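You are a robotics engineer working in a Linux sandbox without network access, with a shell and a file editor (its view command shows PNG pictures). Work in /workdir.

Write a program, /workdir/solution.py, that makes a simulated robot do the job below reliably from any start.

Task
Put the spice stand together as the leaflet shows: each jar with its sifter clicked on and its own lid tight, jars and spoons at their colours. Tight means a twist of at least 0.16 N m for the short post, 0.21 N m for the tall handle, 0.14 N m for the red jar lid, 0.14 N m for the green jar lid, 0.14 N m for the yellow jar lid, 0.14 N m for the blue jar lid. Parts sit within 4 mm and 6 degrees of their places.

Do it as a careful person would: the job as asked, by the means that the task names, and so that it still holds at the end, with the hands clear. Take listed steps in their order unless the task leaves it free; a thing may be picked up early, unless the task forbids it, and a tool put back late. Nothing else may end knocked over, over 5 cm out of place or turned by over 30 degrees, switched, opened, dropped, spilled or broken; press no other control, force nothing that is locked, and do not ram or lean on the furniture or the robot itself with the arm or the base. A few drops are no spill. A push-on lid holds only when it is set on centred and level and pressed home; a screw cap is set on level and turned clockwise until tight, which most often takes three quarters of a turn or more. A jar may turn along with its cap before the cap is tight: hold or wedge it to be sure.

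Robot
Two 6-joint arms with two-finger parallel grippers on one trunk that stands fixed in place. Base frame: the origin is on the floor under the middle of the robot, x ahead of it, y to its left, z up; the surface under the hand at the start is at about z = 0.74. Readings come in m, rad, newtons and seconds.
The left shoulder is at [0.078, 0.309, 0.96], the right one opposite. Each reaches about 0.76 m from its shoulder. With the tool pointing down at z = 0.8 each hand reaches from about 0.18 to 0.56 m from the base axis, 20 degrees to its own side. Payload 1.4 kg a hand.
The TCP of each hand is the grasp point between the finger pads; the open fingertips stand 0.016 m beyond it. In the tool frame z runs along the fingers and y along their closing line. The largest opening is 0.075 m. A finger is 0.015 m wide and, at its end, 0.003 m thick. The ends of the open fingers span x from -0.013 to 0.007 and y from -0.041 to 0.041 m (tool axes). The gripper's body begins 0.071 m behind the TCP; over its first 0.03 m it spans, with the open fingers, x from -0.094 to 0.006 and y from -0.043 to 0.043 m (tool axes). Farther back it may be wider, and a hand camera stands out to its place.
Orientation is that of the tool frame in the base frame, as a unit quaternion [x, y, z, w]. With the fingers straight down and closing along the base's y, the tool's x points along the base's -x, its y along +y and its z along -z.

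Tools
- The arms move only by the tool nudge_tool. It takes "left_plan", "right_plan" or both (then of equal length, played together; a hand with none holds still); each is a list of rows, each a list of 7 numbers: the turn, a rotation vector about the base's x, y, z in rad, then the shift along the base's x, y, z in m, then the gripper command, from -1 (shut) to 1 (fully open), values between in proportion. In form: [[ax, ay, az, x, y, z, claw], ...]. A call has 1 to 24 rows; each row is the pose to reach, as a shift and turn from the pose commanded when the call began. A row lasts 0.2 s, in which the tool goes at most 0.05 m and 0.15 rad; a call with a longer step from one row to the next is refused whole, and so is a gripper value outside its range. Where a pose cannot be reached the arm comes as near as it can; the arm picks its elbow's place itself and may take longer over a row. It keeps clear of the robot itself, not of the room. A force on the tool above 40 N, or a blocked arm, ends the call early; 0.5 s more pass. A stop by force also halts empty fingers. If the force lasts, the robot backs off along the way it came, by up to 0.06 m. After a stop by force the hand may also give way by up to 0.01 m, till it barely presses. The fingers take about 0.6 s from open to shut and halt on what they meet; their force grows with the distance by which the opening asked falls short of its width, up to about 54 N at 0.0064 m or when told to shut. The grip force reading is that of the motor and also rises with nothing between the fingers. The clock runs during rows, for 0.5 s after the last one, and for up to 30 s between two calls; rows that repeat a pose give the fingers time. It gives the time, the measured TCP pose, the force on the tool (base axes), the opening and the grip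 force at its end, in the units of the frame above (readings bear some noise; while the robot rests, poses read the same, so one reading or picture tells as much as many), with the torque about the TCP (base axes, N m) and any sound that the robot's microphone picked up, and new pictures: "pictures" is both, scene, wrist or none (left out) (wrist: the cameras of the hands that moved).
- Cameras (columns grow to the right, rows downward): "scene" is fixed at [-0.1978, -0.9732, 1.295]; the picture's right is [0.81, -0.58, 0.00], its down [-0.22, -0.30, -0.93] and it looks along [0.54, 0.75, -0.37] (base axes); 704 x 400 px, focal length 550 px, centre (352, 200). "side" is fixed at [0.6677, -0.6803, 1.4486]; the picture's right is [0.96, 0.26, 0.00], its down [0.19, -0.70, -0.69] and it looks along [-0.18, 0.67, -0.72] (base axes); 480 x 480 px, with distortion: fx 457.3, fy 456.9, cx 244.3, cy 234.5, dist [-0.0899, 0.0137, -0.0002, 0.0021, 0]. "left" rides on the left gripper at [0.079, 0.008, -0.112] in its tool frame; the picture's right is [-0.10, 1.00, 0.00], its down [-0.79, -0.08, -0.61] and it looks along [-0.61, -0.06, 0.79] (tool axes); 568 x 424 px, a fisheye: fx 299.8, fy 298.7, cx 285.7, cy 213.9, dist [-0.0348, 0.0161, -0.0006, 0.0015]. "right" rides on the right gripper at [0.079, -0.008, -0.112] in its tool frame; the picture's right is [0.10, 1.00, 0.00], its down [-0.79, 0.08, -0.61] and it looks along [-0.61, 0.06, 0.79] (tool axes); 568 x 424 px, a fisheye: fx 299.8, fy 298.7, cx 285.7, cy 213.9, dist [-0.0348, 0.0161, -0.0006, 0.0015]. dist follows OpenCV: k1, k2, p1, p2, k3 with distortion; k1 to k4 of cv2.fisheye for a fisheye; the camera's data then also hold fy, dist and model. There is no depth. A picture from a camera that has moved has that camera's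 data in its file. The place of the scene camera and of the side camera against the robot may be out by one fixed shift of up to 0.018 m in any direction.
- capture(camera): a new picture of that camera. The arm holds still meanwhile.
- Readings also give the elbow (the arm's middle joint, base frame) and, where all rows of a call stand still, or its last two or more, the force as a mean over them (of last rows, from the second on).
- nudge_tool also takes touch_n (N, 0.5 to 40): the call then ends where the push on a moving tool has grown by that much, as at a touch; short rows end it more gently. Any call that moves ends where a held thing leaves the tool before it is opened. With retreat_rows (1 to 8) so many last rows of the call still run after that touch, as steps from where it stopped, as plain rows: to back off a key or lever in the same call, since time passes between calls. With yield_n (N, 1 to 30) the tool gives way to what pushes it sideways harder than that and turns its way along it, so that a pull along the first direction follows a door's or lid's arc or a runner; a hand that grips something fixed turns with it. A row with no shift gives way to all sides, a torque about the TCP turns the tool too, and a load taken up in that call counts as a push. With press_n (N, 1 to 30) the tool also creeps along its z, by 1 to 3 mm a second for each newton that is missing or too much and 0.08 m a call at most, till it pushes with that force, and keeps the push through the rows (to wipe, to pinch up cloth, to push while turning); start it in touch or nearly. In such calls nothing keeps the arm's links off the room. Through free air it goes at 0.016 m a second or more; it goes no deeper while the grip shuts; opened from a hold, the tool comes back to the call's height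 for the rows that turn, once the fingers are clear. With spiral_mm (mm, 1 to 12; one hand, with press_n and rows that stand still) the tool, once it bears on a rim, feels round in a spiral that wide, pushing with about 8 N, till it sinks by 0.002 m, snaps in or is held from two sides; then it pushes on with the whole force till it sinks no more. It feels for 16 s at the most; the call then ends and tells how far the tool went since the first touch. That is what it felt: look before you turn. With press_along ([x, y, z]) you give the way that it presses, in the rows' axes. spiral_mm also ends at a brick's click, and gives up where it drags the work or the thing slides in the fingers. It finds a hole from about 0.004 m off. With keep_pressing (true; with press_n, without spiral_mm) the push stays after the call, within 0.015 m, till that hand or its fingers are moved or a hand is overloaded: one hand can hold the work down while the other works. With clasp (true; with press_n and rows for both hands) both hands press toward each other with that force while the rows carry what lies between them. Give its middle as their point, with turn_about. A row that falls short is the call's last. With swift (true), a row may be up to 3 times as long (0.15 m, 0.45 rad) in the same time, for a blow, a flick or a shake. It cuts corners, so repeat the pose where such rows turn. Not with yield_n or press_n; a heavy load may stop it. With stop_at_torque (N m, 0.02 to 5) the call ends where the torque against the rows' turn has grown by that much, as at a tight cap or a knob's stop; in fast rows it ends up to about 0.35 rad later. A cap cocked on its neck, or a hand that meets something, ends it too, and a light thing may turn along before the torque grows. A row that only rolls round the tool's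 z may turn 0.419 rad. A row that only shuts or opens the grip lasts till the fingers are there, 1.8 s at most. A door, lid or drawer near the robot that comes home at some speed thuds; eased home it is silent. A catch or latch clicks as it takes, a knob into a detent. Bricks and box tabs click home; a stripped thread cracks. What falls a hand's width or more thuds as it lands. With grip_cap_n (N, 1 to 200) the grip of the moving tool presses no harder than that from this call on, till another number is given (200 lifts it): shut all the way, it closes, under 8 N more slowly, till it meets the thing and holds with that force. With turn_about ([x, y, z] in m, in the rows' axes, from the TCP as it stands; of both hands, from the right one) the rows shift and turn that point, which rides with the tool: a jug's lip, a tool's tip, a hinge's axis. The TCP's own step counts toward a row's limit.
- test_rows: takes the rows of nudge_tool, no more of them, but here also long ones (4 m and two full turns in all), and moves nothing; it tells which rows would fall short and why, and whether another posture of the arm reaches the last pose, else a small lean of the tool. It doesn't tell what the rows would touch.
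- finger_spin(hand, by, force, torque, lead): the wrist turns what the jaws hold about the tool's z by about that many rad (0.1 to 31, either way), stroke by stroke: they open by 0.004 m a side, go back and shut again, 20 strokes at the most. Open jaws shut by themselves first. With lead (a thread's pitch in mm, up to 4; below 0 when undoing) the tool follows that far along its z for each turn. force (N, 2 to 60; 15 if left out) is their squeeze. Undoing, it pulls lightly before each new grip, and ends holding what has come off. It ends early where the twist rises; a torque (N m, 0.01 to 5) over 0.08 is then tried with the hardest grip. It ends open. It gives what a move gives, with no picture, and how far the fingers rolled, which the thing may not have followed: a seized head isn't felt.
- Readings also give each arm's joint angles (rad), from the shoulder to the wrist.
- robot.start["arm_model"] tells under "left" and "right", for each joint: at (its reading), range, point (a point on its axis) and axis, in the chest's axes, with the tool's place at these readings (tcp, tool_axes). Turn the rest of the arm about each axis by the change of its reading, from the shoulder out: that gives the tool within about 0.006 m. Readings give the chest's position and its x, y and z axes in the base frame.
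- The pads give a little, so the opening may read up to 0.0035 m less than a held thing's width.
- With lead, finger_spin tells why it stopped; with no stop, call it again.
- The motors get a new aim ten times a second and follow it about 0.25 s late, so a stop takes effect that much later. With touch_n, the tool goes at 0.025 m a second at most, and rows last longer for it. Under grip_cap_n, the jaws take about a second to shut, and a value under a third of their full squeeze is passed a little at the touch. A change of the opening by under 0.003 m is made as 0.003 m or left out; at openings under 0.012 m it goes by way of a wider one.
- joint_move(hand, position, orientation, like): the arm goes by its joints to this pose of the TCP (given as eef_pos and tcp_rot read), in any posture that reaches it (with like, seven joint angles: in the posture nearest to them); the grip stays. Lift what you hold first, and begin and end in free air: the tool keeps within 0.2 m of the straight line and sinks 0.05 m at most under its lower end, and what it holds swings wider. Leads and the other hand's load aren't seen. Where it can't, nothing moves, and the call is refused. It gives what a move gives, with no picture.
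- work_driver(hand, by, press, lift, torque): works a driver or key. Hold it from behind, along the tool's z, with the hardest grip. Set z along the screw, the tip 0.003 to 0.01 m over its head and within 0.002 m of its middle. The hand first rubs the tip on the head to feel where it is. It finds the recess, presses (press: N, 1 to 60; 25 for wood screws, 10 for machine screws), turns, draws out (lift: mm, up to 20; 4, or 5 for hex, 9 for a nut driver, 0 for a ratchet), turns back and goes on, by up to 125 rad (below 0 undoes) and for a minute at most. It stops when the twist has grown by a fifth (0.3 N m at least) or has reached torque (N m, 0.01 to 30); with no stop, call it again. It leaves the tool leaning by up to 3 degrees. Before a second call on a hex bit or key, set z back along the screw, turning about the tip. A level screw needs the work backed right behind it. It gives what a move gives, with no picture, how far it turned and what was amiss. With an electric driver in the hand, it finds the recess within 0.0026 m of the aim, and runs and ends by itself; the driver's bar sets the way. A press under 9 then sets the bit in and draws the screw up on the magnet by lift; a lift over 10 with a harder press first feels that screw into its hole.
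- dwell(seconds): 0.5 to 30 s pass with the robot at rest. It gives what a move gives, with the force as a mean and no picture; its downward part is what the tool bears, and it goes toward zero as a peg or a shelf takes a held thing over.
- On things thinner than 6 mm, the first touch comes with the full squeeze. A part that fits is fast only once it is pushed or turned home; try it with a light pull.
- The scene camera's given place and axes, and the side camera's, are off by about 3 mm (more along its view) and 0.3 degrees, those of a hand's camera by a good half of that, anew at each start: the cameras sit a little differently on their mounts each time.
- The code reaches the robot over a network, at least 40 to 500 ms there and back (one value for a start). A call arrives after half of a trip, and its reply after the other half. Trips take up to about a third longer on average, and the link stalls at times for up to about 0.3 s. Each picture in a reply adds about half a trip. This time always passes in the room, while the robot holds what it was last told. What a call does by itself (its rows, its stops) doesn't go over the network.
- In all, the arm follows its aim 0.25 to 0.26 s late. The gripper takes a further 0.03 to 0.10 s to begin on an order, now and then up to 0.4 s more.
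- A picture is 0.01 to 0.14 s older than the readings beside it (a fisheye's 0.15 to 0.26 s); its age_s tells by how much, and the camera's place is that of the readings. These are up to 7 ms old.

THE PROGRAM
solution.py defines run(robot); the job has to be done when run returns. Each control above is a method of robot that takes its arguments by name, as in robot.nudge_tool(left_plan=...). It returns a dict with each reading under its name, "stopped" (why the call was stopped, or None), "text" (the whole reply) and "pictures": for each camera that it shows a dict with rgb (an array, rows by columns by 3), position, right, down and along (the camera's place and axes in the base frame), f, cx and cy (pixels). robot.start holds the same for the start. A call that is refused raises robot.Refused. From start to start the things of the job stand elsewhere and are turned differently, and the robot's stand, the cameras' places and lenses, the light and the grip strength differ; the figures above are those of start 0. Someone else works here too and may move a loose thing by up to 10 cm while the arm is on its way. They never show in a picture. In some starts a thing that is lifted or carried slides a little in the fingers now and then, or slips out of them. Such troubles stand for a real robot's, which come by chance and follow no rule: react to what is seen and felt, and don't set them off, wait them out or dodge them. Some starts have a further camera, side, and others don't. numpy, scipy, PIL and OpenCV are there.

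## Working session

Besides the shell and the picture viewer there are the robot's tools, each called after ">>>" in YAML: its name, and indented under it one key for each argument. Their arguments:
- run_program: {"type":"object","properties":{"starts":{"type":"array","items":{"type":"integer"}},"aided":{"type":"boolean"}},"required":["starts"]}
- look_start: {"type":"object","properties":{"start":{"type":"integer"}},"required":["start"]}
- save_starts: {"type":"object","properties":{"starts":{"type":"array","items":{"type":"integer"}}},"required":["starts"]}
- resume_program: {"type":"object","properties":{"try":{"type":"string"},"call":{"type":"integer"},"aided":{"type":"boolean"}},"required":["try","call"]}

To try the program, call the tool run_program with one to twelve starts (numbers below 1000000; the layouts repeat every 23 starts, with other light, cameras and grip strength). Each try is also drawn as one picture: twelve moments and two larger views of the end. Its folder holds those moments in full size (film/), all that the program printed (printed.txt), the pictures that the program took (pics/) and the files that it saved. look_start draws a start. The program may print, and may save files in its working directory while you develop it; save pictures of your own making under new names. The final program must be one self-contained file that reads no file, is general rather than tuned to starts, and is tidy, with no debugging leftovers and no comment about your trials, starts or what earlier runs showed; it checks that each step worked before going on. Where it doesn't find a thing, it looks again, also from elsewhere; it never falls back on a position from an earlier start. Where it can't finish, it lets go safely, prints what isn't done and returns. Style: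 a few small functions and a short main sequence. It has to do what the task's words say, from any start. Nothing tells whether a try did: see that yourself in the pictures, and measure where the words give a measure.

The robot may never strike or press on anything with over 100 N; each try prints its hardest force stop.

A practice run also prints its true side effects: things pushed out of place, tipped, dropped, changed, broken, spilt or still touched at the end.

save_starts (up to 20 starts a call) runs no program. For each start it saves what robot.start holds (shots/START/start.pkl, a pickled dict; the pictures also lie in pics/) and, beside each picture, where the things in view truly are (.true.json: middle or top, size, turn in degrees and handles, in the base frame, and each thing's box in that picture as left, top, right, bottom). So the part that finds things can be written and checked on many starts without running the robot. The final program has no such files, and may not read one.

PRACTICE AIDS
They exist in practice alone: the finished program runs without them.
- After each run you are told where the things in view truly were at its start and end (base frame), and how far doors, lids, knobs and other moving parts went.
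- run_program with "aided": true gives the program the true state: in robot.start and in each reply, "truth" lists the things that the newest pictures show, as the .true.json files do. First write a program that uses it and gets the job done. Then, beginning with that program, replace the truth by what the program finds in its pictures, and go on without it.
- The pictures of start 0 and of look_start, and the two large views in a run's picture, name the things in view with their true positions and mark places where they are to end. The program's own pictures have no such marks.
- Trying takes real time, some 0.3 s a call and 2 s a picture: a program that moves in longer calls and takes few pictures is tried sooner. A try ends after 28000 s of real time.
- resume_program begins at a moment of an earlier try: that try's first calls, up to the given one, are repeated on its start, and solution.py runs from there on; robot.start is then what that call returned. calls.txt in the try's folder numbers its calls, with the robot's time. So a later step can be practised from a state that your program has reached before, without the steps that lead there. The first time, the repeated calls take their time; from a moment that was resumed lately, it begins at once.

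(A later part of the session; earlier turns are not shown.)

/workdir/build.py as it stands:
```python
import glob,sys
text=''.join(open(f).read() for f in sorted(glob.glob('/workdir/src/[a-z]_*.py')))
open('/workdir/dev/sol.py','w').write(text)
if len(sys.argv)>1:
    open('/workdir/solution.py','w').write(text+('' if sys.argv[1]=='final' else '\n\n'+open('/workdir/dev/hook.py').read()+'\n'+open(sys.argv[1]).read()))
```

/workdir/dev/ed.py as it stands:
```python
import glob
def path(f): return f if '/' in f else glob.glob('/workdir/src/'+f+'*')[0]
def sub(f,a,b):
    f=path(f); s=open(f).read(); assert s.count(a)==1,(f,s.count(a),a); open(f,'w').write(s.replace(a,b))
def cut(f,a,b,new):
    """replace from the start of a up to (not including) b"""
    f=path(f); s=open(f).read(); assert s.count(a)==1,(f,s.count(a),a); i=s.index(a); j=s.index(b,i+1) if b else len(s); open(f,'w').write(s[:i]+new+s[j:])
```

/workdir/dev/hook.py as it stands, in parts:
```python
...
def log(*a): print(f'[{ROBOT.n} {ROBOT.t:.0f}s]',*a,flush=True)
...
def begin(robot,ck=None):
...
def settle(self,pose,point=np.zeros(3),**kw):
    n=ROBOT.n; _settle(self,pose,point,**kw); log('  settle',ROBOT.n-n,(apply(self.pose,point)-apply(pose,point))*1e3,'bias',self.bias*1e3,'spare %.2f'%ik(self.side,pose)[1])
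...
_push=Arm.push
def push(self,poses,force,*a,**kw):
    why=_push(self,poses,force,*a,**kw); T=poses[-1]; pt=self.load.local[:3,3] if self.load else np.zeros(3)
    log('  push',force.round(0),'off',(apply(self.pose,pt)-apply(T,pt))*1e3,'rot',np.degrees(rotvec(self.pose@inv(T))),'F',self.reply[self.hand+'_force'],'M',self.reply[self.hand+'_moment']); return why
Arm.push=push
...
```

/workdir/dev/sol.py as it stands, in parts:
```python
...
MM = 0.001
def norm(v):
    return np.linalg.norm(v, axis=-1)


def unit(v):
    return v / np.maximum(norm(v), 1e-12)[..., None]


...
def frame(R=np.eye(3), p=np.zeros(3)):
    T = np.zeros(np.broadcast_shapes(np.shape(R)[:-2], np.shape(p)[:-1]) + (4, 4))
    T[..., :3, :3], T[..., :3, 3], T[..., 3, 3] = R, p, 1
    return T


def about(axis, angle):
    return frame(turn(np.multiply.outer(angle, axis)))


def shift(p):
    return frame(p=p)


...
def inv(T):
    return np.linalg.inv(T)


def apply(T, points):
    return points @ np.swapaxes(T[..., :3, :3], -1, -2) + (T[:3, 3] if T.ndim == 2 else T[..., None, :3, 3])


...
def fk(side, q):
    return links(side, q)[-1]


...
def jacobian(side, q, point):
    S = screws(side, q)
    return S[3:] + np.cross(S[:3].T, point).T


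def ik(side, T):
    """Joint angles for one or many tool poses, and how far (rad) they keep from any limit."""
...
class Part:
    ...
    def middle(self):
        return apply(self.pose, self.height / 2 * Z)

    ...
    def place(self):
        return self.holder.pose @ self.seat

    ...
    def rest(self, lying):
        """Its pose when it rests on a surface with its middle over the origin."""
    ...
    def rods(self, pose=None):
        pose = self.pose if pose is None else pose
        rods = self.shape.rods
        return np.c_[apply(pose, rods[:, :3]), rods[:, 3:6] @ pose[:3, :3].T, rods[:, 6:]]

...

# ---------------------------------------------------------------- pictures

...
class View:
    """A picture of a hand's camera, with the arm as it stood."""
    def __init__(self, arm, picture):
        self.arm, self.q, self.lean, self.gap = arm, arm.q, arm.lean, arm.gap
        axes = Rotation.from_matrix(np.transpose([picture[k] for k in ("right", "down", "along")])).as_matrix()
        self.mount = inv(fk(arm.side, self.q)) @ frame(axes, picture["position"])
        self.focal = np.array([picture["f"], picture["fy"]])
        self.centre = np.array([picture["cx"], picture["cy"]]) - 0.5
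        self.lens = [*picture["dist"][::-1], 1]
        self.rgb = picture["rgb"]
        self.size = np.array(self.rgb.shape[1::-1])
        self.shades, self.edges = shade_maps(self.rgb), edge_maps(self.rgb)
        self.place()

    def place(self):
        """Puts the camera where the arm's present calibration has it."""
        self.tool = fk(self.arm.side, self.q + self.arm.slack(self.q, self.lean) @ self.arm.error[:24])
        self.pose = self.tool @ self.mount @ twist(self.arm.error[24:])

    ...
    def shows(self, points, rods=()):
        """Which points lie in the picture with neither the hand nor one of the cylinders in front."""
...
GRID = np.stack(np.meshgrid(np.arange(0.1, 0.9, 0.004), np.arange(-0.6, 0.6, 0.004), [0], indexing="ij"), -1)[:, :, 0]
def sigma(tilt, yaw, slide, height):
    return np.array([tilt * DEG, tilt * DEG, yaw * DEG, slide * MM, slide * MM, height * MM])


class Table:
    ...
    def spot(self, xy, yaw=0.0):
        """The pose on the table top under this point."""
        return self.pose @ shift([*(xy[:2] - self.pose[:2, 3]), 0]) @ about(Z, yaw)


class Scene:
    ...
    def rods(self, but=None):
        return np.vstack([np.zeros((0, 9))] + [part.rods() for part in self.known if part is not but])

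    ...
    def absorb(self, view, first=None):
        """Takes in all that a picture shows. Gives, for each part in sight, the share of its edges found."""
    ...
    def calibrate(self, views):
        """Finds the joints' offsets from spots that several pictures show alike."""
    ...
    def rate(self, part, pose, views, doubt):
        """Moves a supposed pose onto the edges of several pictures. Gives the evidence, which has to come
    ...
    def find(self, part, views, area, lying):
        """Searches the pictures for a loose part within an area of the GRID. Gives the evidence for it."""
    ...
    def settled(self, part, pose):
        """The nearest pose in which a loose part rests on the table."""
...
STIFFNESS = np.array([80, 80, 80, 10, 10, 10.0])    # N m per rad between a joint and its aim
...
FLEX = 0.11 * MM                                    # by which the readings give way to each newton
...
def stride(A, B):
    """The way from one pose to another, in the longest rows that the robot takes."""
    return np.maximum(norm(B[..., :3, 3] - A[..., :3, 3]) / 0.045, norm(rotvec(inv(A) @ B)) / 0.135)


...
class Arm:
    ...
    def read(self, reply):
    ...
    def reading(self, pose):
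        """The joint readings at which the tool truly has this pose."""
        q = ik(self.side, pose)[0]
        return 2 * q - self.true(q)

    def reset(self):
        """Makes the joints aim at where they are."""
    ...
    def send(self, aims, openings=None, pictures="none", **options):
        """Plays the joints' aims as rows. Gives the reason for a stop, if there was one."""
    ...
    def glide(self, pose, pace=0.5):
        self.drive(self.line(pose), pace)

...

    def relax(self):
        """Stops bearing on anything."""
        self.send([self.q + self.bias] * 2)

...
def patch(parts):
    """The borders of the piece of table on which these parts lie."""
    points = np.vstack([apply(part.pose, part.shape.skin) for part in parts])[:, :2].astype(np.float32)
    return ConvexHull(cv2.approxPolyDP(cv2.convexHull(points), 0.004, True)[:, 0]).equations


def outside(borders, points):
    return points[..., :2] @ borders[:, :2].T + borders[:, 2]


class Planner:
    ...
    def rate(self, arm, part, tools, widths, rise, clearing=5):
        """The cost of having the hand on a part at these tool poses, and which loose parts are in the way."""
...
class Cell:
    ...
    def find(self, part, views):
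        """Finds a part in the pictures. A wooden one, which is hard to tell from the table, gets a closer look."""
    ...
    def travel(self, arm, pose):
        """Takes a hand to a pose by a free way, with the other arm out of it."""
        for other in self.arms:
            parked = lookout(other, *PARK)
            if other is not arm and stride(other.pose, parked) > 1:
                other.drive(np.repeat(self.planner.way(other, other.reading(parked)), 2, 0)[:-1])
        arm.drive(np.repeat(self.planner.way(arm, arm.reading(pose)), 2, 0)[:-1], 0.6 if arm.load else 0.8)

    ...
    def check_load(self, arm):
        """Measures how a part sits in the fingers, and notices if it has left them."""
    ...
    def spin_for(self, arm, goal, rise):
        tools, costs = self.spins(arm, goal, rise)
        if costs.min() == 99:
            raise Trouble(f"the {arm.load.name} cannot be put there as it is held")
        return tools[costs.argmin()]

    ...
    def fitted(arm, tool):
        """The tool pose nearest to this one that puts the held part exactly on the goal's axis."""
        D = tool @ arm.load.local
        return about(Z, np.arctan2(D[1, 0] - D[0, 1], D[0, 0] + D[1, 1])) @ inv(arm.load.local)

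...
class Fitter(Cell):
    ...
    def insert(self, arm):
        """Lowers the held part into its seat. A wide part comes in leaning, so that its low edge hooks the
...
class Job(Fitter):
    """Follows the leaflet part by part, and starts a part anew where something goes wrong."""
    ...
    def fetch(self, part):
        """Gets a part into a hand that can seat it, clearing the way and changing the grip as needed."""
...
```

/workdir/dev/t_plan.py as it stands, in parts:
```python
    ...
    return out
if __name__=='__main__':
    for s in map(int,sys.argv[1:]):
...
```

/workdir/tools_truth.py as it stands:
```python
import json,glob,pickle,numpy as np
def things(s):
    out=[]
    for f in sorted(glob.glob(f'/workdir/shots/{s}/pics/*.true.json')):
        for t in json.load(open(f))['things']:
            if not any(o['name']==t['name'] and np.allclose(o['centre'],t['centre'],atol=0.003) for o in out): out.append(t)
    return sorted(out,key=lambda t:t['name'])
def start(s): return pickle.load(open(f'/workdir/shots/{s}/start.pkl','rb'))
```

```bash
cd /workdir && awk -F'[][ ]' '$2>=600 && $2<=680' runs/029_start9/printed.txt | cut -c1-150 | sed 's/bias.*//' | head -40; cat > /tmp/crop.py <<'E'
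import sys,cv2,numpy as np
run=sys.argv[1]; x0,y0,x1,y1=map(int,sys.argv[2].split(',')); z=float(sys.argv[3]); ims=[]
for n in sys.argv[4:]:
    im=cv2.imread(f'/workdir/runs/{run}/v/{int(n):04d}.jpg')[y0:y1,x0:x1]; im=cv2.resize(im,None,fx=z,fy=z,interpolation=cv2.INTER_CUBIC); cv2.putText(im,n,(5,20),0,.7,(0,0,255),2); ims.append(im)
c=min(3,len(ims)); ims+=[ims[0]*0]*(-len(ims)%c)
cv2.imwrite('/workdir/pics/sheet.jpg',np.vstack([np.hstack(ims[i:i+c]) for i in range(0,len(ims),c)]))
E
cp /tmp/crop.py dev/crop.py; ls runs/029_start9/v | tr '\n' ' ' | tail -c 300
```

```text
[600 991s]   look post 0.78 moved [-0.1 -0.   0. ] 0.0deg low:
[602 995s]   grip 25.1 F 32
[604 998s]   look post 0.92 moved [-0.7  0.  -2.5] 1.0deg low:
[607 1008s]   look post 0.97 moved [-0.  -1.1  1.2] 0.4deg low:
[609 1010s]   look post 0.94 moved [-0.3  0.3 -0.2] 0.1deg low:
[615 1017s]   settle 6 [ 0.4  0.3 -0.1] 
[616 1020s]   push [0. 0. 0.] off [ 2.  -1.5  7.1] rot [-0.6 -0.3 -0. ] F [-5.4, 2.6, 3.2] M [0.09, -0.01, 0.01]
[618 1022s]   look post 0.92 moved [ 0.8  0.4 -0.4] 0.7deg low:
[623 1028s]   settle 5 [-0.  -0.3  0.5] 
[624 1030s]   push [0. 0. 0.] off [ 0.1 -0.2  0.2] rot [-0.   0.1 -0. ] F [2.0, -1.1, 0.7] M [0.01, 0.06, 0.07]
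[625 1033s]   push [-0. -0. -4.] off [0.2 0.5 0.5] rot [ 0.3 -0.   0.1] F [-1.1, 0.9, 6.7] M [-0.02, -0.03, 0.02]
[629 1039s]   look post 0.94 moved [-0.3 -0.7 -0.1] 0.7deg low:
[629 1039s] CONFIRM post [0.2 0.6 4.9] tilt 0.7
[629 1039s] STROKE post right span 180 tilt 15 cost 3.6
[632 1049s]   look post 0.85 moved [-0.1  0.2 -0.2] 0.5deg low:
[634 1052s]   look post 0.85 moved [-0.   0.1  0.1] 0.1deg low:
[636 1055s]   look post 0.94 moved [-0.   0.2  0.1] 0.1deg low: sifter 0.42
[637 1056s]   settle 1 [-0.5  0.5  1.3] 
[639 1059s]   settle 2 [ 0.2  1.  -0.1] 
[640 1060s]   grip 25.4 F 54
[641 1061s]   push [-0. -0. -3.] off [-0.1  0.4 -0.5] rot [-0.   0.1 -0.1] F [-2.2, -1.1, 1.8] M [0.05, -0.17, -0.05]
[642 1065s]   robot: stopped in row 9 (right hand): the torque grew by the amount asked; the commanded pose is now the measured one
[643 1066s]   push [-0. -0. -3.] off [-0.8 -0.5 -0.5] rot [  0.7   0.7 137.9] F [-0.3, -0.3, -0.7] M [-0.01, 0.12, 0.01]
[647 1072s]   look post 0.94 moved [-0.1  0.4  0.1] 0.0deg low: sifter 0.33
[649 1074s]   settle 2 [ 1.   0.3 -0.4] 
[650 1076s]   grip 25.4 F 54
[651 1077s]   push [-0. -0. -3.] off [ 0.3  0.  -1. ] rot [ 0.1 -0.1  0.1] F [10.5, 5.5, 1.5] M [-0.14, 0.27, -0.08]
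[653 1086s]   push [-0. -0. -3.] off [ 0.  -0.2 -1.4] rot [0.3 0.2 0. ] F [-6.5, -3.2, 3.2] M [0.12, -0.19, 0.02]
[658 1098s]   look post 0.93 moved [ 0.  -0.3 -0.1] 0.1deg low: sifter 0.35
[661 1101s]   settle 3 [ 0.4 -0.9 -0.2] 
[662 1103s]   grip 25.4 F 54
[663 1104s]   push [-0. -0. -3.] off [ 0.6  0.1 -0.9] rot [-0.  -0.  -0.1] F [-1.2, -1.8, 1.6] M [0.13, -0.24, -0.01]
[665 1115s]   push [-0. -0. -3.] off [-0.8  1.9 -1.4] rot [0.6 0.4 0.5] F [-3.4, -2.3, 3.8] M [0.02, 0.12, 0.04]
[670 1127s]   look post 0.91 moved [-0.2  0.3  0.1] 0.1deg low: sifter 0.38
[671 1129s]   settle 1 [-0.1  0.7 -0.3] 
[672 1130s]   grip 25.4 F 54
[673 1132s]   push [-0. -0. -3.] off [-0.5  0.3 -1.2] rot [ 0.1  0.1 -0. ] F [-2.6, -1.8, 2.6] M [0.0, 0.06, 0.02]
[675 1140s]   push [-0. -0. -3.] off [-0.1  0.1 -1.4] rot [0.5 0.2 0.1] F [-4.7, -3.4, 3.2] M [0.06, -0.1, 0.05]
[680 1152s]   look post 0.93 moved [ 0.1 -0.1 -0. ] 0.1deg low: sifter 0.44
pg 0532.jpg 0541.jpg 0545.jpg 0554.jpg 0563.jpg 0572.jpg 0584.jpg 0590.jpg 0593.jpg 0595.jpg 0597.jpg 0600.jpg 0604.jpg 0607.jpg 0609.jpg 0618.jpg 0629.jpg 0632.jpg 0634.jpg 0636.jpg 0647.jpg 0658.jpg 0670.jpg 0680.jpg 0689.jpg 0699.jpg 0708.jpg 0718.jpg 0728.jpg 0738.jpg 0748.jpg 0761.jpg 0770.jpg 
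```

```bash
cd /workdir
python3 - <<'E'
import sys; sys.path.insert(0,'dev')
from ed import *
cut('e_','    def push(self','    def relax','''    def push(self, poses, forces, point=np.zeros(3), pace=0.25, **options):
        """Goes through poses in touch with something, bearing on it with forces at a point of the tool frame."""
        forces = np.broadcast_to(forces, (len(poses), 3))
        aims = self.aims([self.reading(T) for T in shift(FLEX * forces) @ poses], 99)
        aims = [q + jacobian(self.side, q, apply(pose, point)).T @ force / STIFFNESS
                for q, pose, force in zip(aims, poses, forces)]
        count = int(stride(fk(self.side, self.aim), fk(self.side, aims[0])) / pace + 1)
        return self.send([*np.linspace(self.aim, aims[0], count + 1)[1:], *aims[1:], aims[-1]], **options)

''')
sub('dev/hook.py',"log('  push',force.round(0),","log('  push',np.atleast_2d(force)[-1].round(0),")
E
python3 build.py
cat > solution.py <<'E'
import sys; sys.path.insert(0,'/workdir/dev')
from hook import *
import hook
def run(robot):
    c=begin(robot,'029_start9/ck_0207'); part=c.scene.post
    arm=c.fetch(part); mouth=12*MM
    tool=c.spin_for(arm,part.place@shift(5*MM*Z),0.022); ahead=unit(tool[:3,0]*[1,1,0]); side=np.cross(Z,ahead)
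    def over(h,aside=0,lean=0): return part.place@shift(h*Z+aside)@about(side,lean)@c.fitted(arm,tool)
    def at():
        p=(inv(part.place)@part.pose)[:3,3]; return np.array([p@ahead,p@side,p[2]])*1e3
    c.travel(arm,over(mouth+.015)); c.check_load(arm)
    A=part.place[:3,:3]@ahead
    def out():
        arm.relax(); T=arm.pose; arm.glide(shift(.014*Z)@T,.2); log('LIFT',at()); arm.bias*=0
        if at()[2]<11:
            P=part.place; arm.push([P@shift(h*Z)@about(Z,a)@inv(P)@T for a,h in zip(np.linspace(0,.6,8),np.linspace(0,.004,8))],2*Z,part.local[:3,3]); arm.glide(shift(.014*Z)@arm.pose,.2); log('UNDO',at()); arm.bias*=0
    offs=[(2,0),(0,2),(-2,0),(0,-2),(0,0)]
    for lean,down,push in ((-.17,2,3),):
      for a,b in offs:
        aside=(a*ahead+b*side)*MM
        arm.glide(over(mouth+6*MM,aside-2.5*MM*ahead,lean),.3); c.check_load(arm)
        arm.settle(over(mouth+3*MM,aside-2.5*MM*ahead,lean),part.local[:3,3])
        pt=part.local[:3,3]
        arm.push([over(mouth+h*MM,aside-2.5*MM*ahead,lean) for h in (2,1,0,0)],np.outer([0,0,.5,1],-down*Z),pt); log('LANDED',at())
        arm.push([over(mouth,aside+s*MM*ahead,lean) for s in np.linspace(-2.5,0,7)],-down*Z+np.outer(np.linspace(0,1,7),push*A),pt); log('SLID',at())
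        arm.push([over(mouth-MM,aside,lean*s) for s in np.r_[np.linspace(1,-.15,8),0,0]],-down*Z+np.outer([1]*8+[.5,0],push*A),pt); log('HOOK',a,b,at())
        out()
    for a,b in offs[:4]:
        aside=(a*ahead+b*side)*MM
        arm.glide(over(mouth+6*MM,aside),.3); c.check_load(arm)
        arm.settle(over(mouth+2*MM,aside),part.local[:3,3])
        arm.read(arm.robot.nudge_tool(**{arm.hand+'_plan':[[0,0,0,0,0,0,-1]]*4},press_n=5,spiral_mm=5,press_along=[0,0,-1]))
        log('SPIRAL',a,b,at()); arm.reset(); out()
E
```

```text
(no output)
```

>>> resume_program:
  try: "029_start9"
  call: 207

```text
start 9: the program ran to its end; ended at 656 s after 118 calls; force stops 0; side effects: sc post is still touched; picture: runs/030_start9/film.png
truly, at the start (base frame, m): spice stand base middle [0.472, -0.079, 0.754], turned 87.0 degrees; holder plate middle [0.615, 0.13, 0.763], turned -90.0 degrees; paprika spice jar middle [0.321, -0.254, 0.785], turned -111.0 degrees; red measuring spoon middle [0.33, 0.157, 0.746], turned -180.0 degrees; sage spice jar middle [0.319, -0.179, 0.785], turned -107.0 degrees; green measuring spoon middle [0.389, 0.151, 0.746], turned -172.0 degrees; mustard spice jar middle [0.42, -0.241, 0.785], turned -57.0 degrees; yellow measuring spoon middle [0.438, 0.163, 0.745], turned 180.0 degrees; allspice spice jar middle [0.643, -0.191, 0.785], turned -51.0 degrees; blue measuring spoon middle [0.483, 0.139, 0.745], turned -176.0 degrees; short post middle [0.627, -0.086, 0.753], turned 45.0 degrees; tall handle middle [0.668, -0.283, 0.753], turned -73.0 degrees; white sifter middle [0.34, -0.032, 0.744], turned -11.0 degrees; red jar lid middle [0.502, -0.284, 0.75], turned 102.0 degrees; white sifter middle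 [0.326, 0.059, 0.744], turned 102.0 degrees; green jar lid middle [0.577, -0.288, 0.75], turned 149.0 degrees
truly, at the end (base frame, m): spice stand base middle [0.474, -0.077, 0.754], turned 89.0 degrees; holder plate middle [0.615, 0.13, 0.763], turned -90.0 degrees; paprika spice jar middle [0.321, -0.254, 0.785], turned -111.0 degrees; red measuring spoon middle [0.33, 0.157, 0.746], turned -180.0 degrees; sage spice jar middle [0.319, -0.179, 0.785], turned -107.0 degrees; green measuring spoon middle [0.389, 0.151, 0.746], turned -172.0 degrees; mustard spice jar middle [0.42, -0.241, 0.785], turned -57.0 degrees; yellow measuring spoon middle [0.438, 0.163, 0.745], turned 180.0 degrees; allspice spice jar middle [0.643, -0.191, 0.785], turned -51.0 degrees; blue measuring spoon middle [0.483, 0.139, 0.745], turned -176.0 degrees; short post middle [0.464, -0.097, 0.81], turned 74.0 degrees; tall handle middle [0.668, -0.283, 0.753], turned -73.0 degrees; white sifter middle [0.34, -0.032, 0.744], turned -11.0 degrees; red jar lid middle [0.502, -0.284, 0.75], turned 102.0 degrees; white sifter middle [0.326, 0.059, 0.744], turned 102.0 degrees; green jar lid middle [0.577, -0.288, 0.75], turned 149.0 degrees
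19
[308 620s]   robot:  left hand out of reach, approached as far as the arm can: row 4 (row 4: the arm can't take that pose from this posture; short by 0.0 m and 0.0 rad) the left tool went since the first touch: [0.0005, 0.0025, 0.0006]
[308 620s] SPIRAL -2 0 [ 2.  -1.6  2.5]
[311 623s] LIFT [-0.9  1.4  4. ]
[312 625s]   robot:  left hand out of reach, approached as far as the arm can: row 7 (row 7: joint 6 at its end (1 is at the shoulder); short by 0.002 m and 0.105 rad)
[312 625s]   push [0. 0. 2.] off [ 2.  -2.1  5.2] rot [ -1.2  -1.1 -21.5] F [5.7, -0.2, -3.0] M [0.0, 0.01, -0.09]
[313 627s]   robot:  left hand out of reach, approached as far as the arm can: row 3 (row 3: the arm can't take that pose from this posture; short by 0.006 m and 0.087 rad)
[313 627s] UNDO [ 4.4  2.  14.6]
[314 628s]   robot:  left hand out of reach, approached as far as the arm can: row 1 (row 1: the arm can't take that pose from this posture; short by 0.013 m and 0.087 rad)
[315 628s]   look post 0.76 moved [-0.8 -0.7 -1. ] 2.6deg low: sifter 0.13 sifter 0.32
[316 630s]   robot:  left hand out of reach, approached as far as the arm can: row 1 (row 1: the arm can't take that pose from this posture; short by 0.01 m and 0.07 rad)
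[317 631s]   robot:  left hand out of reach, approached as far as the arm can: row 1 (row 1: the arm can't take that pose from this posture; short by 0.009 m and 0.07 rad)
[318 632s]   robot:  left hand out of reach, approached as far as the arm can: row 1 (row 1: the arm can't take that pose from this posture; short by 0.008 m and 0.087 rad)
[319 632s]   robot:  left hand out of reach, approached as far as the arm can: row 1 (row 1: the arm can't take that pose from this posture; short by 0.009 m and 0.087 rad)
[320 634s]   robot:  left hand out of reach, approached as far as the arm can: row 1 (row 1: the arm can't take that pose from this posture; short by 0.009 m and 0.087 rad)
[321 634s]   robot:  left hand out of reach, approached as far as the arm can: row 1 (row 1: the arm can't take that pose from this posture; short by 0.008 m and 0.087 rad)
[321 634s]   settle 6 [ 2.1 -7.2 -0.3] bias [ 28.2 -40.   40.  -40.   40.   40. ] spare 0.18
[322 653s]   robot:  left hand out of reach, approached as far as the arm can: row 4 (row 4: the arm can't take that pose from this posture; short by 0.0 m and 0.0 rad) the left tool went since the first touch: [-0.0015, 0.0016, -0.0013]
[322 653s] SPIRAL 0 -2 [ 4.3  1.3 12.3]
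[325 656s] LIFT [20.5 -1.8 26.9]
```

```bash
cd /workdir && grep -v "settle\|look" runs/030_start9/printed.txt | cut -c1-190 | head -75
```

```text
[207 412s] MOVE l post h30 tilt42 pitch50 incl15 -> up [0.48, -0.09] last
[218 429s]   grip 25.4 F 32
[227 449s]   push [-0. -0. -2.] off [ 2.1 -0.5  1.8] rot [-0.2 -0.4  0.2] F [0.4, 0.1, 3.7] M [0.05, -0.01, 0.01]
[227 449s] LANDED [-0.6  2.2 13.8]
[228 451s]   push [-1. -3. -2.] off [ 0.2 -4.3  3.5] rot [-0.7 -0.7 -0.2] F [1.9, 1.7, 2.0] M [0.11, 0.03, -0.03]
[228 451s] SLID [ 6.1  1.4 15.5]
[229 454s]   push [-0. -0. -2.] off [ 0.2 -5.1  2.6] rot [-1.4 -0.3 -0.3] F [5.3, -2.4, 2.0] M [-0.01, -0.03, 0.03]
[229 454s] HOOK 2 0 [ 6.8  1.6 13.5]
[231 456s] LIFT [ 7.8  2.1 24.1]
[237 465s]   push [-0. -0. -2.] off [ 0.9 -0.6  1.1] rot [-0.3 -0.4 -0. ] F [-0.7, 2.0, 2.5] M [-0.02, -0.05, -0.03]
[237 465s] LANDED [-2.2  3.  13.1]
[238 467s]   push [-1. -3. -2.] off [-1.5 -1.4  1.8] rot [-0.4 -0.1 -0.3] F [2.1, 3.5, 2.4] M [0.19, -0.08, -0.04]
[238 467s] SLID [ 1.8  0.9 13.8]
[239 470s]   push [-0. -0. -2.] off [-0.6 -0.   1.5] rot [-0.1  0.2 -0.2] F [-0.5, 0.1, 2.0] M [-0.05, 0.0, -0.01]
[239 470s] HOOK 0 2 [ 0.2  1.4 12.5]
[241 473s] LIFT [ 0.8  1.2 25.5]
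[245 480s]   push [-0. -0. -2.] off [0.7 0.3 0.2] rot [ 0.2 -0.   0.1] F [-3.6, 1.2, 2.1] M [0.0, -0.03, 0.02]
[245 480s] LANDED [-5.   0.6 12.2]
[246 482s]   push [-1. -3. -2.] off [-2.1 -3.2  1.1] rot [-0.3 -0.2 -0.4] F [0.0, 1.4, 1.1] M [0.03, 0.07, -0.01]
[246 482s] SLID [ 1.7 -1.2 13.1]
[247 485s]   push [-0. -0. -2.] off [-0.3 -0.  -5.2] rot [0.1 0.2 0. ] F [0.8, -0.9, 1.2] M [0.04, -0.03, 0.05]
[247 485s] HOOK -2 0 [-1.9 -0.3  5.8]
[249 487s] LIFT [-1.3 -0.5 10.7]
[250 489s]   robot:  left hand out of reach, approached as far as the arm can: row 5 (row 5: joint 6 at its end (1 is at the shoulder); short by 0.003 m and 0.105 rad)
[250 489s]   push [0. 0. 2.] off [ 0.5 -1.   2.5] rot [ -1.6  -0.5 -26. ] F [4.7, -0.8, -1.9] M [-0.01, 0.05, -0.03]
[251 490s]   robot:  left hand out of reach, approached as far as the arm can: row 3 (row 3: the arm can't take that pose from this posture; short by 0.002 m and 0.052 rad)
[251 490s] UNDO [ 3.3  7.8 24. ]
[252 491s]   robot:  left hand out of reach, approached as far as the arm can: row 1 (row 1: the arm can't take that pose from this posture; short by 0.011 m and 0.087 rad)
[254 494s]   robot:  left hand out of reach, approached as far as the arm can: row 1 (row 1: the arm can't take that pose from this posture; short by 0.019 m and 0.07 rad)
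[255 494s]   robot:  left hand out of reach, approached as far as the arm can: row 1 (row 1: the arm can't take that pose from this posture; short by 0.015 m and 0.087 rad)
[256 495s]   robot:  left hand out of reach, approached as far as the arm can: row 1 (row 1: the arm can't take that pose from this posture; short by 0.015 m and 0.087 rad)
[257 496s]   robot:  left hand out of reach, approached as far as the arm can: row 1 (row 1: the arm can't take that pose from this posture; short by 0.014 m and 0.087 rad)
[258 497s]   robot:  left hand out of reach, approached as far as the arm can: row 1 (row 1: the arm can't take that pose from this posture; short by 0.014 m and 0.087 rad)
[259 498s]   robot:  left hand out of reach, approached as far as the arm can: row 1 (row 1: the arm can't take that pose from this posture; short by 0.015 m and 0.087 rad)
[260 500s]   push [-0. -0. -2.] off [-0.2 -6.   6.2] rot [ 9.7 -3.8 -8.8] F [-2.6, 2.2, 5.9] M [0.02, -0.04, -0.03]
[260 500s] LANDED [ 3.4 -0.6 18.1]
[261 502s]   push [-1. -3. -2.] off [-11.8 -16.    0.1] rot [ 10.4  -4.1 -10.4] F [1.3, -1.2, -0.1] M [-0.03, 0.07, -0.05]
[261 502s] SLID [18.6 -9.1 12. ]
[262 504s]   robot:  left hand out of reach, approached as far as the arm can: row 2 (row 2: the arm can't take that pose from this posture; short by 0.005 m and 0.035 rad)
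[262 504s]   push [-0. -0. -2.] off [-13.1 -15.4  -1.9] rot [  1.2  -0.1 -10.5] F [3.0, -1.6, 0.3] M [0.05, -0.01, -0.02]
[262 504s] HOOK 0 -2 [ 18.3 -10.5   9. ]
[263 504s]   robot:  left hand out of reach, approached as far as the arm can: row 1 (row 1: the arm can't take that pose from this posture; short by 0.018 m and 0.087 rad)
[264 506s] LIFT [ 16.8 -14.   12.8]
[273 521s]   push [-0. -0. -2.] off [-17.2  -0.6  -7.3] rot [ 1.3  0.9 -2.6] F [0.4, -2.7, 1.0] M [-0.02, 0.09, -0.07]
[273 521s] LANDED [  2.6 -16.4   4.7]
[274 523s]   push [-1. -3. -2.] off [-16.   -0.1  -6.6] rot [ 1.2  1.1 -2.3] F [1.0, 1.0, 0.8] M [-0.02, 0.17, -0.05]
[274 523s] SLID [  4.4 -15.4   5.3]
[275 526s]   push [-0. -0. -2.] off [-13.2  -1.8  -9.3] rot [ 1.2  1.  -1.7] F [1.1, -3.7, 0.1] M [-0.09, -0.01, -0.01]
[275 526s] HOOK 0 0 [  5.3 -12.2   1.7]
[277 529s] LIFT [  4.7 -17.1  11.5]
[286 559s]   robot:  the left tool went since the first touch: [0.0005, 0.004, -0.0009]
[286 559s] SPIRAL 2 0 [  7.4 -11.7  -1.9]
[289 563s] LIFT [-10.7  -1.   35.6]
[294 588s]   robot:  the left tool went since the first touch: [-0.0008, 0.0008, -0.0025]
[294 588s] SPIRAL 0 2 [ 5.7 -1.4  1.3]
[297 591s] LIFT [4.7 0.4 4.6]
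[298 593s]   robot:  left hand out of reach, approached as far as the arm can: row 4 (row 4: joint 6 at its end (1 is at the shoulder); short by 0.002 m and 0.087 rad)
[298 593s]   push [0. 0. 2.] off [-2.4  1.3 -3.3] rot [ -0.6   0.2 -29.9] F [6.5, -2.2, -3.7] M [0.16, 0.26, -0.35]
[299 594s]   robot:  left hand out of reach, approached as far as the arm can: row 3 (row 3: the arm can't take that pose from this posture; short by 0.002 m and 0.07 rad)
[299 594s] UNDO [ 0.9 -2.8 13.5]
[300 595s]   robot:  left hand out of reach, approached as far as the arm can: row 1 (row 1: the arm can't take that pose from this posture; short by 0.011 m and 0.087 rad)
[302 597s]   robot:  left hand out of reach, approached as far as the arm can: row 1 (row 1: the arm can't take that pose from this posture; short by 0.005 m and 0.052 rad)
[303 598s]   robot:  left hand out of reach, approached as far as the arm can: row 1 (row 1: the arm can't take that pose from this posture; short by 0.003 m and 0.07 rad)
[304 599s]   robot:  left hand out of reach, approached as far as the arm can: row 1 (row 1: the arm can't take that pose from this posture; short by 0.003 m and 0.07 rad)
[305 600s]   robot:  left hand out of reach, approached as far as the arm can: row 1 (row 1: the arm can't take that pose from this posture; short by 0.003 m and 0.07 rad)
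[306 601s]   robot:  left hand out of reach, approached as far as the arm can: row 1 (row 1: the arm can't take that pose from this posture; short by 0.003 m and 0.07 rad)
[307 602s]   robot:  left hand out of reach, approached as far as the arm can: row 1 (row 1: the arm can't take that pose from this posture; short by 0.003 m and 0.07 rad)
[308 620s]   robot:  left hand out of reach, approached as far as the arm can: row 4 (row 4: the arm can't take that pose from this posture; short by 0.0 m and 0.0 rad) the left tool went si
[308 620s] SPIRAL -2 0 [ 2.  -1.6  2.5]
[311 623s] LIFT [-0.9  1.4  4. ]
[312 625s]   robot:  left hand out of reach, approached as far as the arm can: row 7 (row 7: joint 6 at its end (1 is at the shoulder); short by 0.002 m and 0.105 rad)
[312 625s]   push [0. 0. 2.] off [ 2.  -2.1  5.2] rot [ -1.2  -1.1 -21.5] F [5.7, -0.2, -3.0] M [0.0, 0.01, -0.09]
[313 627s]   robot:  left hand out of reach, approached as far as the arm can: row 3 (row 3: the arm can't take that pose from this posture; short by 0.006 m and 0.087 rad)
[313 627s] UNDO [ 4.4  2.  14.6]
[314 628s]   robot:  left hand out of reach, approached as far as the arm can: row 1 (row 1: the arm can't take that pose from this posture; short by 0.013 m and 0.087 rad)
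```

```bash
cd /workdir
cat > dev/t_replay.py <<'E'
"""offline: survey from the pictures of a run (joint readings recovered from the cameras' places)"""
import sys,glob,json,time; sys.path[:0]=['/workdir/dev','/workdir']
from sol import *
from tools_truth import start
cv2.setNumThreads(1); np.set_printoptions(precision=3,suppress=True,linewidth=200)
class R:
    def __init__(s,st): s.start=st
def cam(p): return frame(Rotation.from_matrix(np.transpose([p[k] for k in('right','down','along')])).as_matrix(),p['position'])
def load(run,count=99):
    s=int(run.split('start')[1]); st=start(s%23); job=Job(R(st)); mounts={a.hand:inv(fk(a.side,a.q))@cam(st['pictures'][a.hand]) for a in job.arms}
    views=[]
    for f in sorted(glob.glob(f'/workdir/runs/{run}/pics/*.json'),key=lambda f:int(f.split('/')[-1].split('_')[0])):
        n,hand=f.split('/')[-1][:-5].split('_')
        if int(n)==0: continue
        p=json.load(open(f)); p['rgb']=cv2.imread(f[:-4]+'png')[...,::-1].copy(); arm=job.arms[hand=='right']
        q=ik(arm.side,cam(p)@inv(mounts[hand]))[0]; arm.lean=np.sign(q-arm.q); arm.q=q; views.append(View(arm,p)); views[-1].n=n
        if len(views)>=count: break
    return job,views
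def survey(job,views):
    sc=job.scene; sc.calibrate(views)
    for parts in (sc.all[:10],sc.all[10:18]):
        for p in parts: job.find(p,views)
        for v in views: sc.absorb(v)
        job.planner.hull=patch(sc.known); job.core=patch([p for p in sc.known if p.round])
def show(part,e,pose): return '%s %.2f %s axis %.0f'%(part.name,e,apply(pose,part.height/2*Z)[:2],np.degrees(np.arctan2(pose[1,2],pose[0,2])))
if __name__=='__main__':
    job,views=load(sys.argv[1],int(sys.argv[2])); sc=job.scene; survey(job,views[:16]); area=outside(job.core,GRID).max(-1)<.13
    for v in views[16:]: sc.absorb(v)
    for part in (sc.handle,sc.post):
        print(show(part,*sc.find(part,views[:16],area,True)))
        e,pose=sc.find(part,views,area,True); print(' all',show(part,e,pose))
        e,pose=sc.find(part,views[:16],area,True)
        for flip in (0,np.pi):
            m=apply(pose,part.height/2*Z); P=sc.settled(part,shift(m)@about(Z,flip)@shift(-m)@pose); out=[]
            for v in views[16:]:
                if norm(v.pose[:3,3]-m)<.3 and v.shows(m[None],sc.rods())[0]:
                    e,Q=sc.rate(part,P,[v],sigma(0,4,4,0)); out.append('%s(%.2f) %.2f'%(v.n,norm(v.pose[:3,3]-m),e))
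            print('   flip',flip>0,*out)
E
(python3 dev/t_replay.py 029_start9 31 & python3 dev/t_replay.py 029_start16 31 > /tmp/o16; wait; cat /tmp/o16)
```

```text
handle 0.32 [ 0.662 -0.3  ] axis -164
 all handle 0.26 [ 0.658 -0.303] axis 23
   flip False 049(0.22) 0.19 053(0.21) 0.16 057(0.22) 0.21 071(0.19) 0.18 073(0.29) 0.22 076(0.25) 0.30
   flip True 049(0.22) 0.25 053(0.21) 0.16 057(0.22) 0.33 071(0.19) 0.22 073(0.29) 0.27 076(0.25) 0.36
post 0.35 [ 0.63  -0.103] axis 42
 all post 0.28 [ 0.28  -0.235] axis 89
   flip False 060(0.22) 0.29 064(0.22) 0.23 068(0.22) 0.39 073(0.21) 0.34 080(0.22) 0.27 084(0.22) 0.24 088(0.22) 0.39 091(0.25) 0.35 093(0.20) 0.30 095(0.16) 0.29
   flip True 060(0.22) 0.15 064(0.22) 0.08 068(0.22) 0.22 073(0.21) 0.10 080(0.22) 0.15 084(0.22) 0.13 088(0.22) 0.14 091(0.25) 0.14 093(0.20) 0.12 095(0.16) 0.14
handle 0.40 [ 0.536 -0.122] axis 165
 all handle 0.29 [ 0.536 -0.12 ] axis 166
   flip False 050(0.22) 0.18 056(0.22) 0.27 061(0.22) 0.36 088(0.25) 0.30 102(0.29) 0.26
   flip True 050(0.22) 0.17 056(0.22) 0.16 061(0.22) 0.22 088(0.25) 0.14 102(0.29) 0.19
post 0.42 [ 0.491 -0.011] axis -165
 all post 0.15 [0.235 0.032] axis 96
   flip False 050(0.23) 0.22 056(0.13) 0.39 061(0.28) 0.25 064(0.22) 0.23 069(0.22) 0.23 071(0.22) 0.28 088(0.22) 0.25 092(0.22) 0.29 097(0.22) 0.19
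   flip True 050(0.23) 0.17 056(0.13) 0.14 061(0.28) 0.07 064(0.22) 0.11 069(0.22) 0.08 071(0.22) 0.16 088(0.22) 0.20 092(0.22) 0.12 097(0.22) 0.08
```

```bash
cd /workdir && cat > /tmp/t.py <<'E'
import sys; sys.path[:0]=['/workdir/dev']
from t_replay import *
import copy
run=sys.argv[1]; job,views=load(run,int(sys.argv[2])); sc=job.scene; survey(job,views[:16])
for v in views[16:]: sc.absorb(v)
for spec in sys.argv[3:]:
    name,x,y,ax=spec.split(','); part=getattr(sc,name); m=np.array([float(x),float(y),.753])
    for flip in (0,180):
        P=sc.table.spot(m,np.radians(float(ax)+180+flip))@part.rest(True)
        near=[v for v in views[16:] if norm(v.pose[:3,3]-m)<.24 and v.shows(m[None],sc.rods())[0]][:3]
        for d in (sigma(0,6,8,0),sigma(0,2,2,0)): e,P=sc.rate(part,P,near,d)
        es=[sc.rate(part,P,[v],sigma(0,2,2,0))[0] for v in near]
        keep=(sc.spread.copy(),[a.error.copy() for a in sc.arms],[p.local.copy() for p in sc.all+[sc.table]])
        sc.put(part,sc.settled(part,P),sc.table,sigma(.2,4,3,.2)); sup=[sc.absorb(v,part).get(part,-1) for v in near]
        print(spec,flip,'joint %.2f'%e,np.round(es,2),'support',np.round(sup,2),part.middle[:2])
        sc.spread=keep[0]; part.lost=True
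        for a,e in zip(sc.arms,keep[1]): a.error=e
        for p,l in zip(sc.all+[sc.table],keep[2]): p.local=l
        for v in near: sc.absorb(v)
E
(python3 /tmp/t.py 029_start9 31 handle,.662,-.3,-164 post,.63,-.103,42 post,.695,-.289,-3 handle,.63,-.103,42 post,.6,-.04,0; python3 /tmp/t.py 029_start8 34 handle,.734,-.289,4 post,.655,-.05,99 handle,.67,-.109,173) > /tmp/o9 & python3 /tmp/t.py 029_start16 31 handle,.536,-.122,165 post,.491,-.011,-165 post,.431,-.273,177 post,.614,-.279,-91 handle,.55,-.02,90 handle,.45,-.3,0; wait; cat /tmp/o9
```

```text
handle,.536,-.122,165 0 joint 0.24 [0.18 0.24 0.35] support [0.44 0.69 0.9 ] [ 0.538 -0.12 ]
handle,.536,-.122,165 180 joint 0.18 [0.14 0.15 0.22] support [0.24 0.33 0.28] [ 0.538 -0.119]
post,.491,-.011,-165 0 joint 0.34 [0.22 0.42 0.23] support [0.52 0.92 0.63] [ 0.492 -0.009]
post,.491,-.011,-165 180 joint 0.15 [0.18 0.15 0.1 ] support [0.5  0.39 0.41] [ 0.497 -0.008]
post,.431,-.273,177 0 joint 0.11 [0.13 0.07 0.13] support [0.25 0.22 0.3 ] [ 0.428 -0.272]
post,.431,-.273,177 180 joint 0.14 [0.11 0.12 0.12] support [0.28 0.27 0.38] [ 0.429 -0.284]
post,.614,-.279,-91 0 joint 0.14 [0.14] support [0.13] [ 0.61  -0.292]
post,.614,-.279,-91 180 joint 0.13 [0.13] support [0.21] [ 0.613 -0.274]
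handle,.55,-.02,90 0 joint 0.12 [0.13 0.09 0.14] support [0.15 0.06 0.14] [ 0.54  -0.012]
handle,.55,-.02,90 180 joint 0.11 [0.09 0.12 0.09] support [0.09 0.05 0.05] [ 0.541 -0.017]
handle,.45,-.3,0 0 joint 0.05 [0.07 0.09 0.08] support [0.18 0.18 0.16] [ 0.449 -0.296]
handle,.45,-.3,0 180 joint 0.14 [0.2  0.17 0.15] support [0.38 0.22 0.2 ] [ 0.453 -0.281]
handle,.662,-.3,-164 0 joint 0.22 [0.2  0.12 0.21] support [0.42 0.43 0.48] [ 0.656 -0.305]
handle,.662,-.3,-164 180 joint 0.28 [0.26 0.19 0.29] support [0.76 0.74 0.61] [ 0.666 -0.3  ]
post,.63,-.103,42 0 joint 0.37 [0.28 0.24 0.4 ] support [0.66 0.77 0.71] [ 0.631 -0.103]
post,.63,-.103,42 180 joint 0.25 [0.2  0.22 0.24] support [0.56 0.51 0.57] [ 0.616 -0.117]
post,.695,-.289,-3 0 joint 0.10 [0.07 0.08 0.09] support [0.31 0.2  0.18] [ 0.695 -0.295]
post,.695,-.289,-3 180 joint 0.12 [0.11 0.1  0.12] support [0.26 0.21 0.25] [ 0.69  -0.289]
handle,.63,-.103,42 0 joint 0.11 [0.08 0.09 0.15] support [0.13 0.34 0.3 ] [ 0.639 -0.106]
handle,.63,-.103,42 180 joint 0.13 [0.18 0.09 0.18] support [0.31 0.25 0.35] [ 0.644 -0.103]
post,.6,-.04,0 0 joint 0.09 [0.09 0.08 0.09] support [0.18 0.22 0.17] [ 0.601 -0.048]
post,.6,-.04,0 180 joint 0.11 [0.11 0.09 0.11] support [0.09 0.22 0.06] [ 0.588 -0.05 ]
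handle,.734,-.289,4 0 joint 0.00 [] support [] [ 0.731 -0.291]
handle,.734,-.289,4 180 joint 0.00 [] support [] [ 0.732 -0.291]
post,.655,-.05,99 0 joint 0.35 [0.25 0.38 0.23] support [0.67 0.8  0.73] [ 0.653 -0.049]
post,.655,-.05,99 180 joint 0.24 [0.11 0.36 0.2 ] support [0.52 0.73 0.56] [ 0.656 -0.069]
handle,.67,-.109,173 0 joint 0.14 [0.2  0.1  0.09] support [0.2  0.22 0.22] [ 0.667 -0.117]
handle,.67,-.109,173 180 joint 0.13 [0.16 0.14 0.08] support [0.27 0.28 0.23] [ 0.669 -0.117]
```

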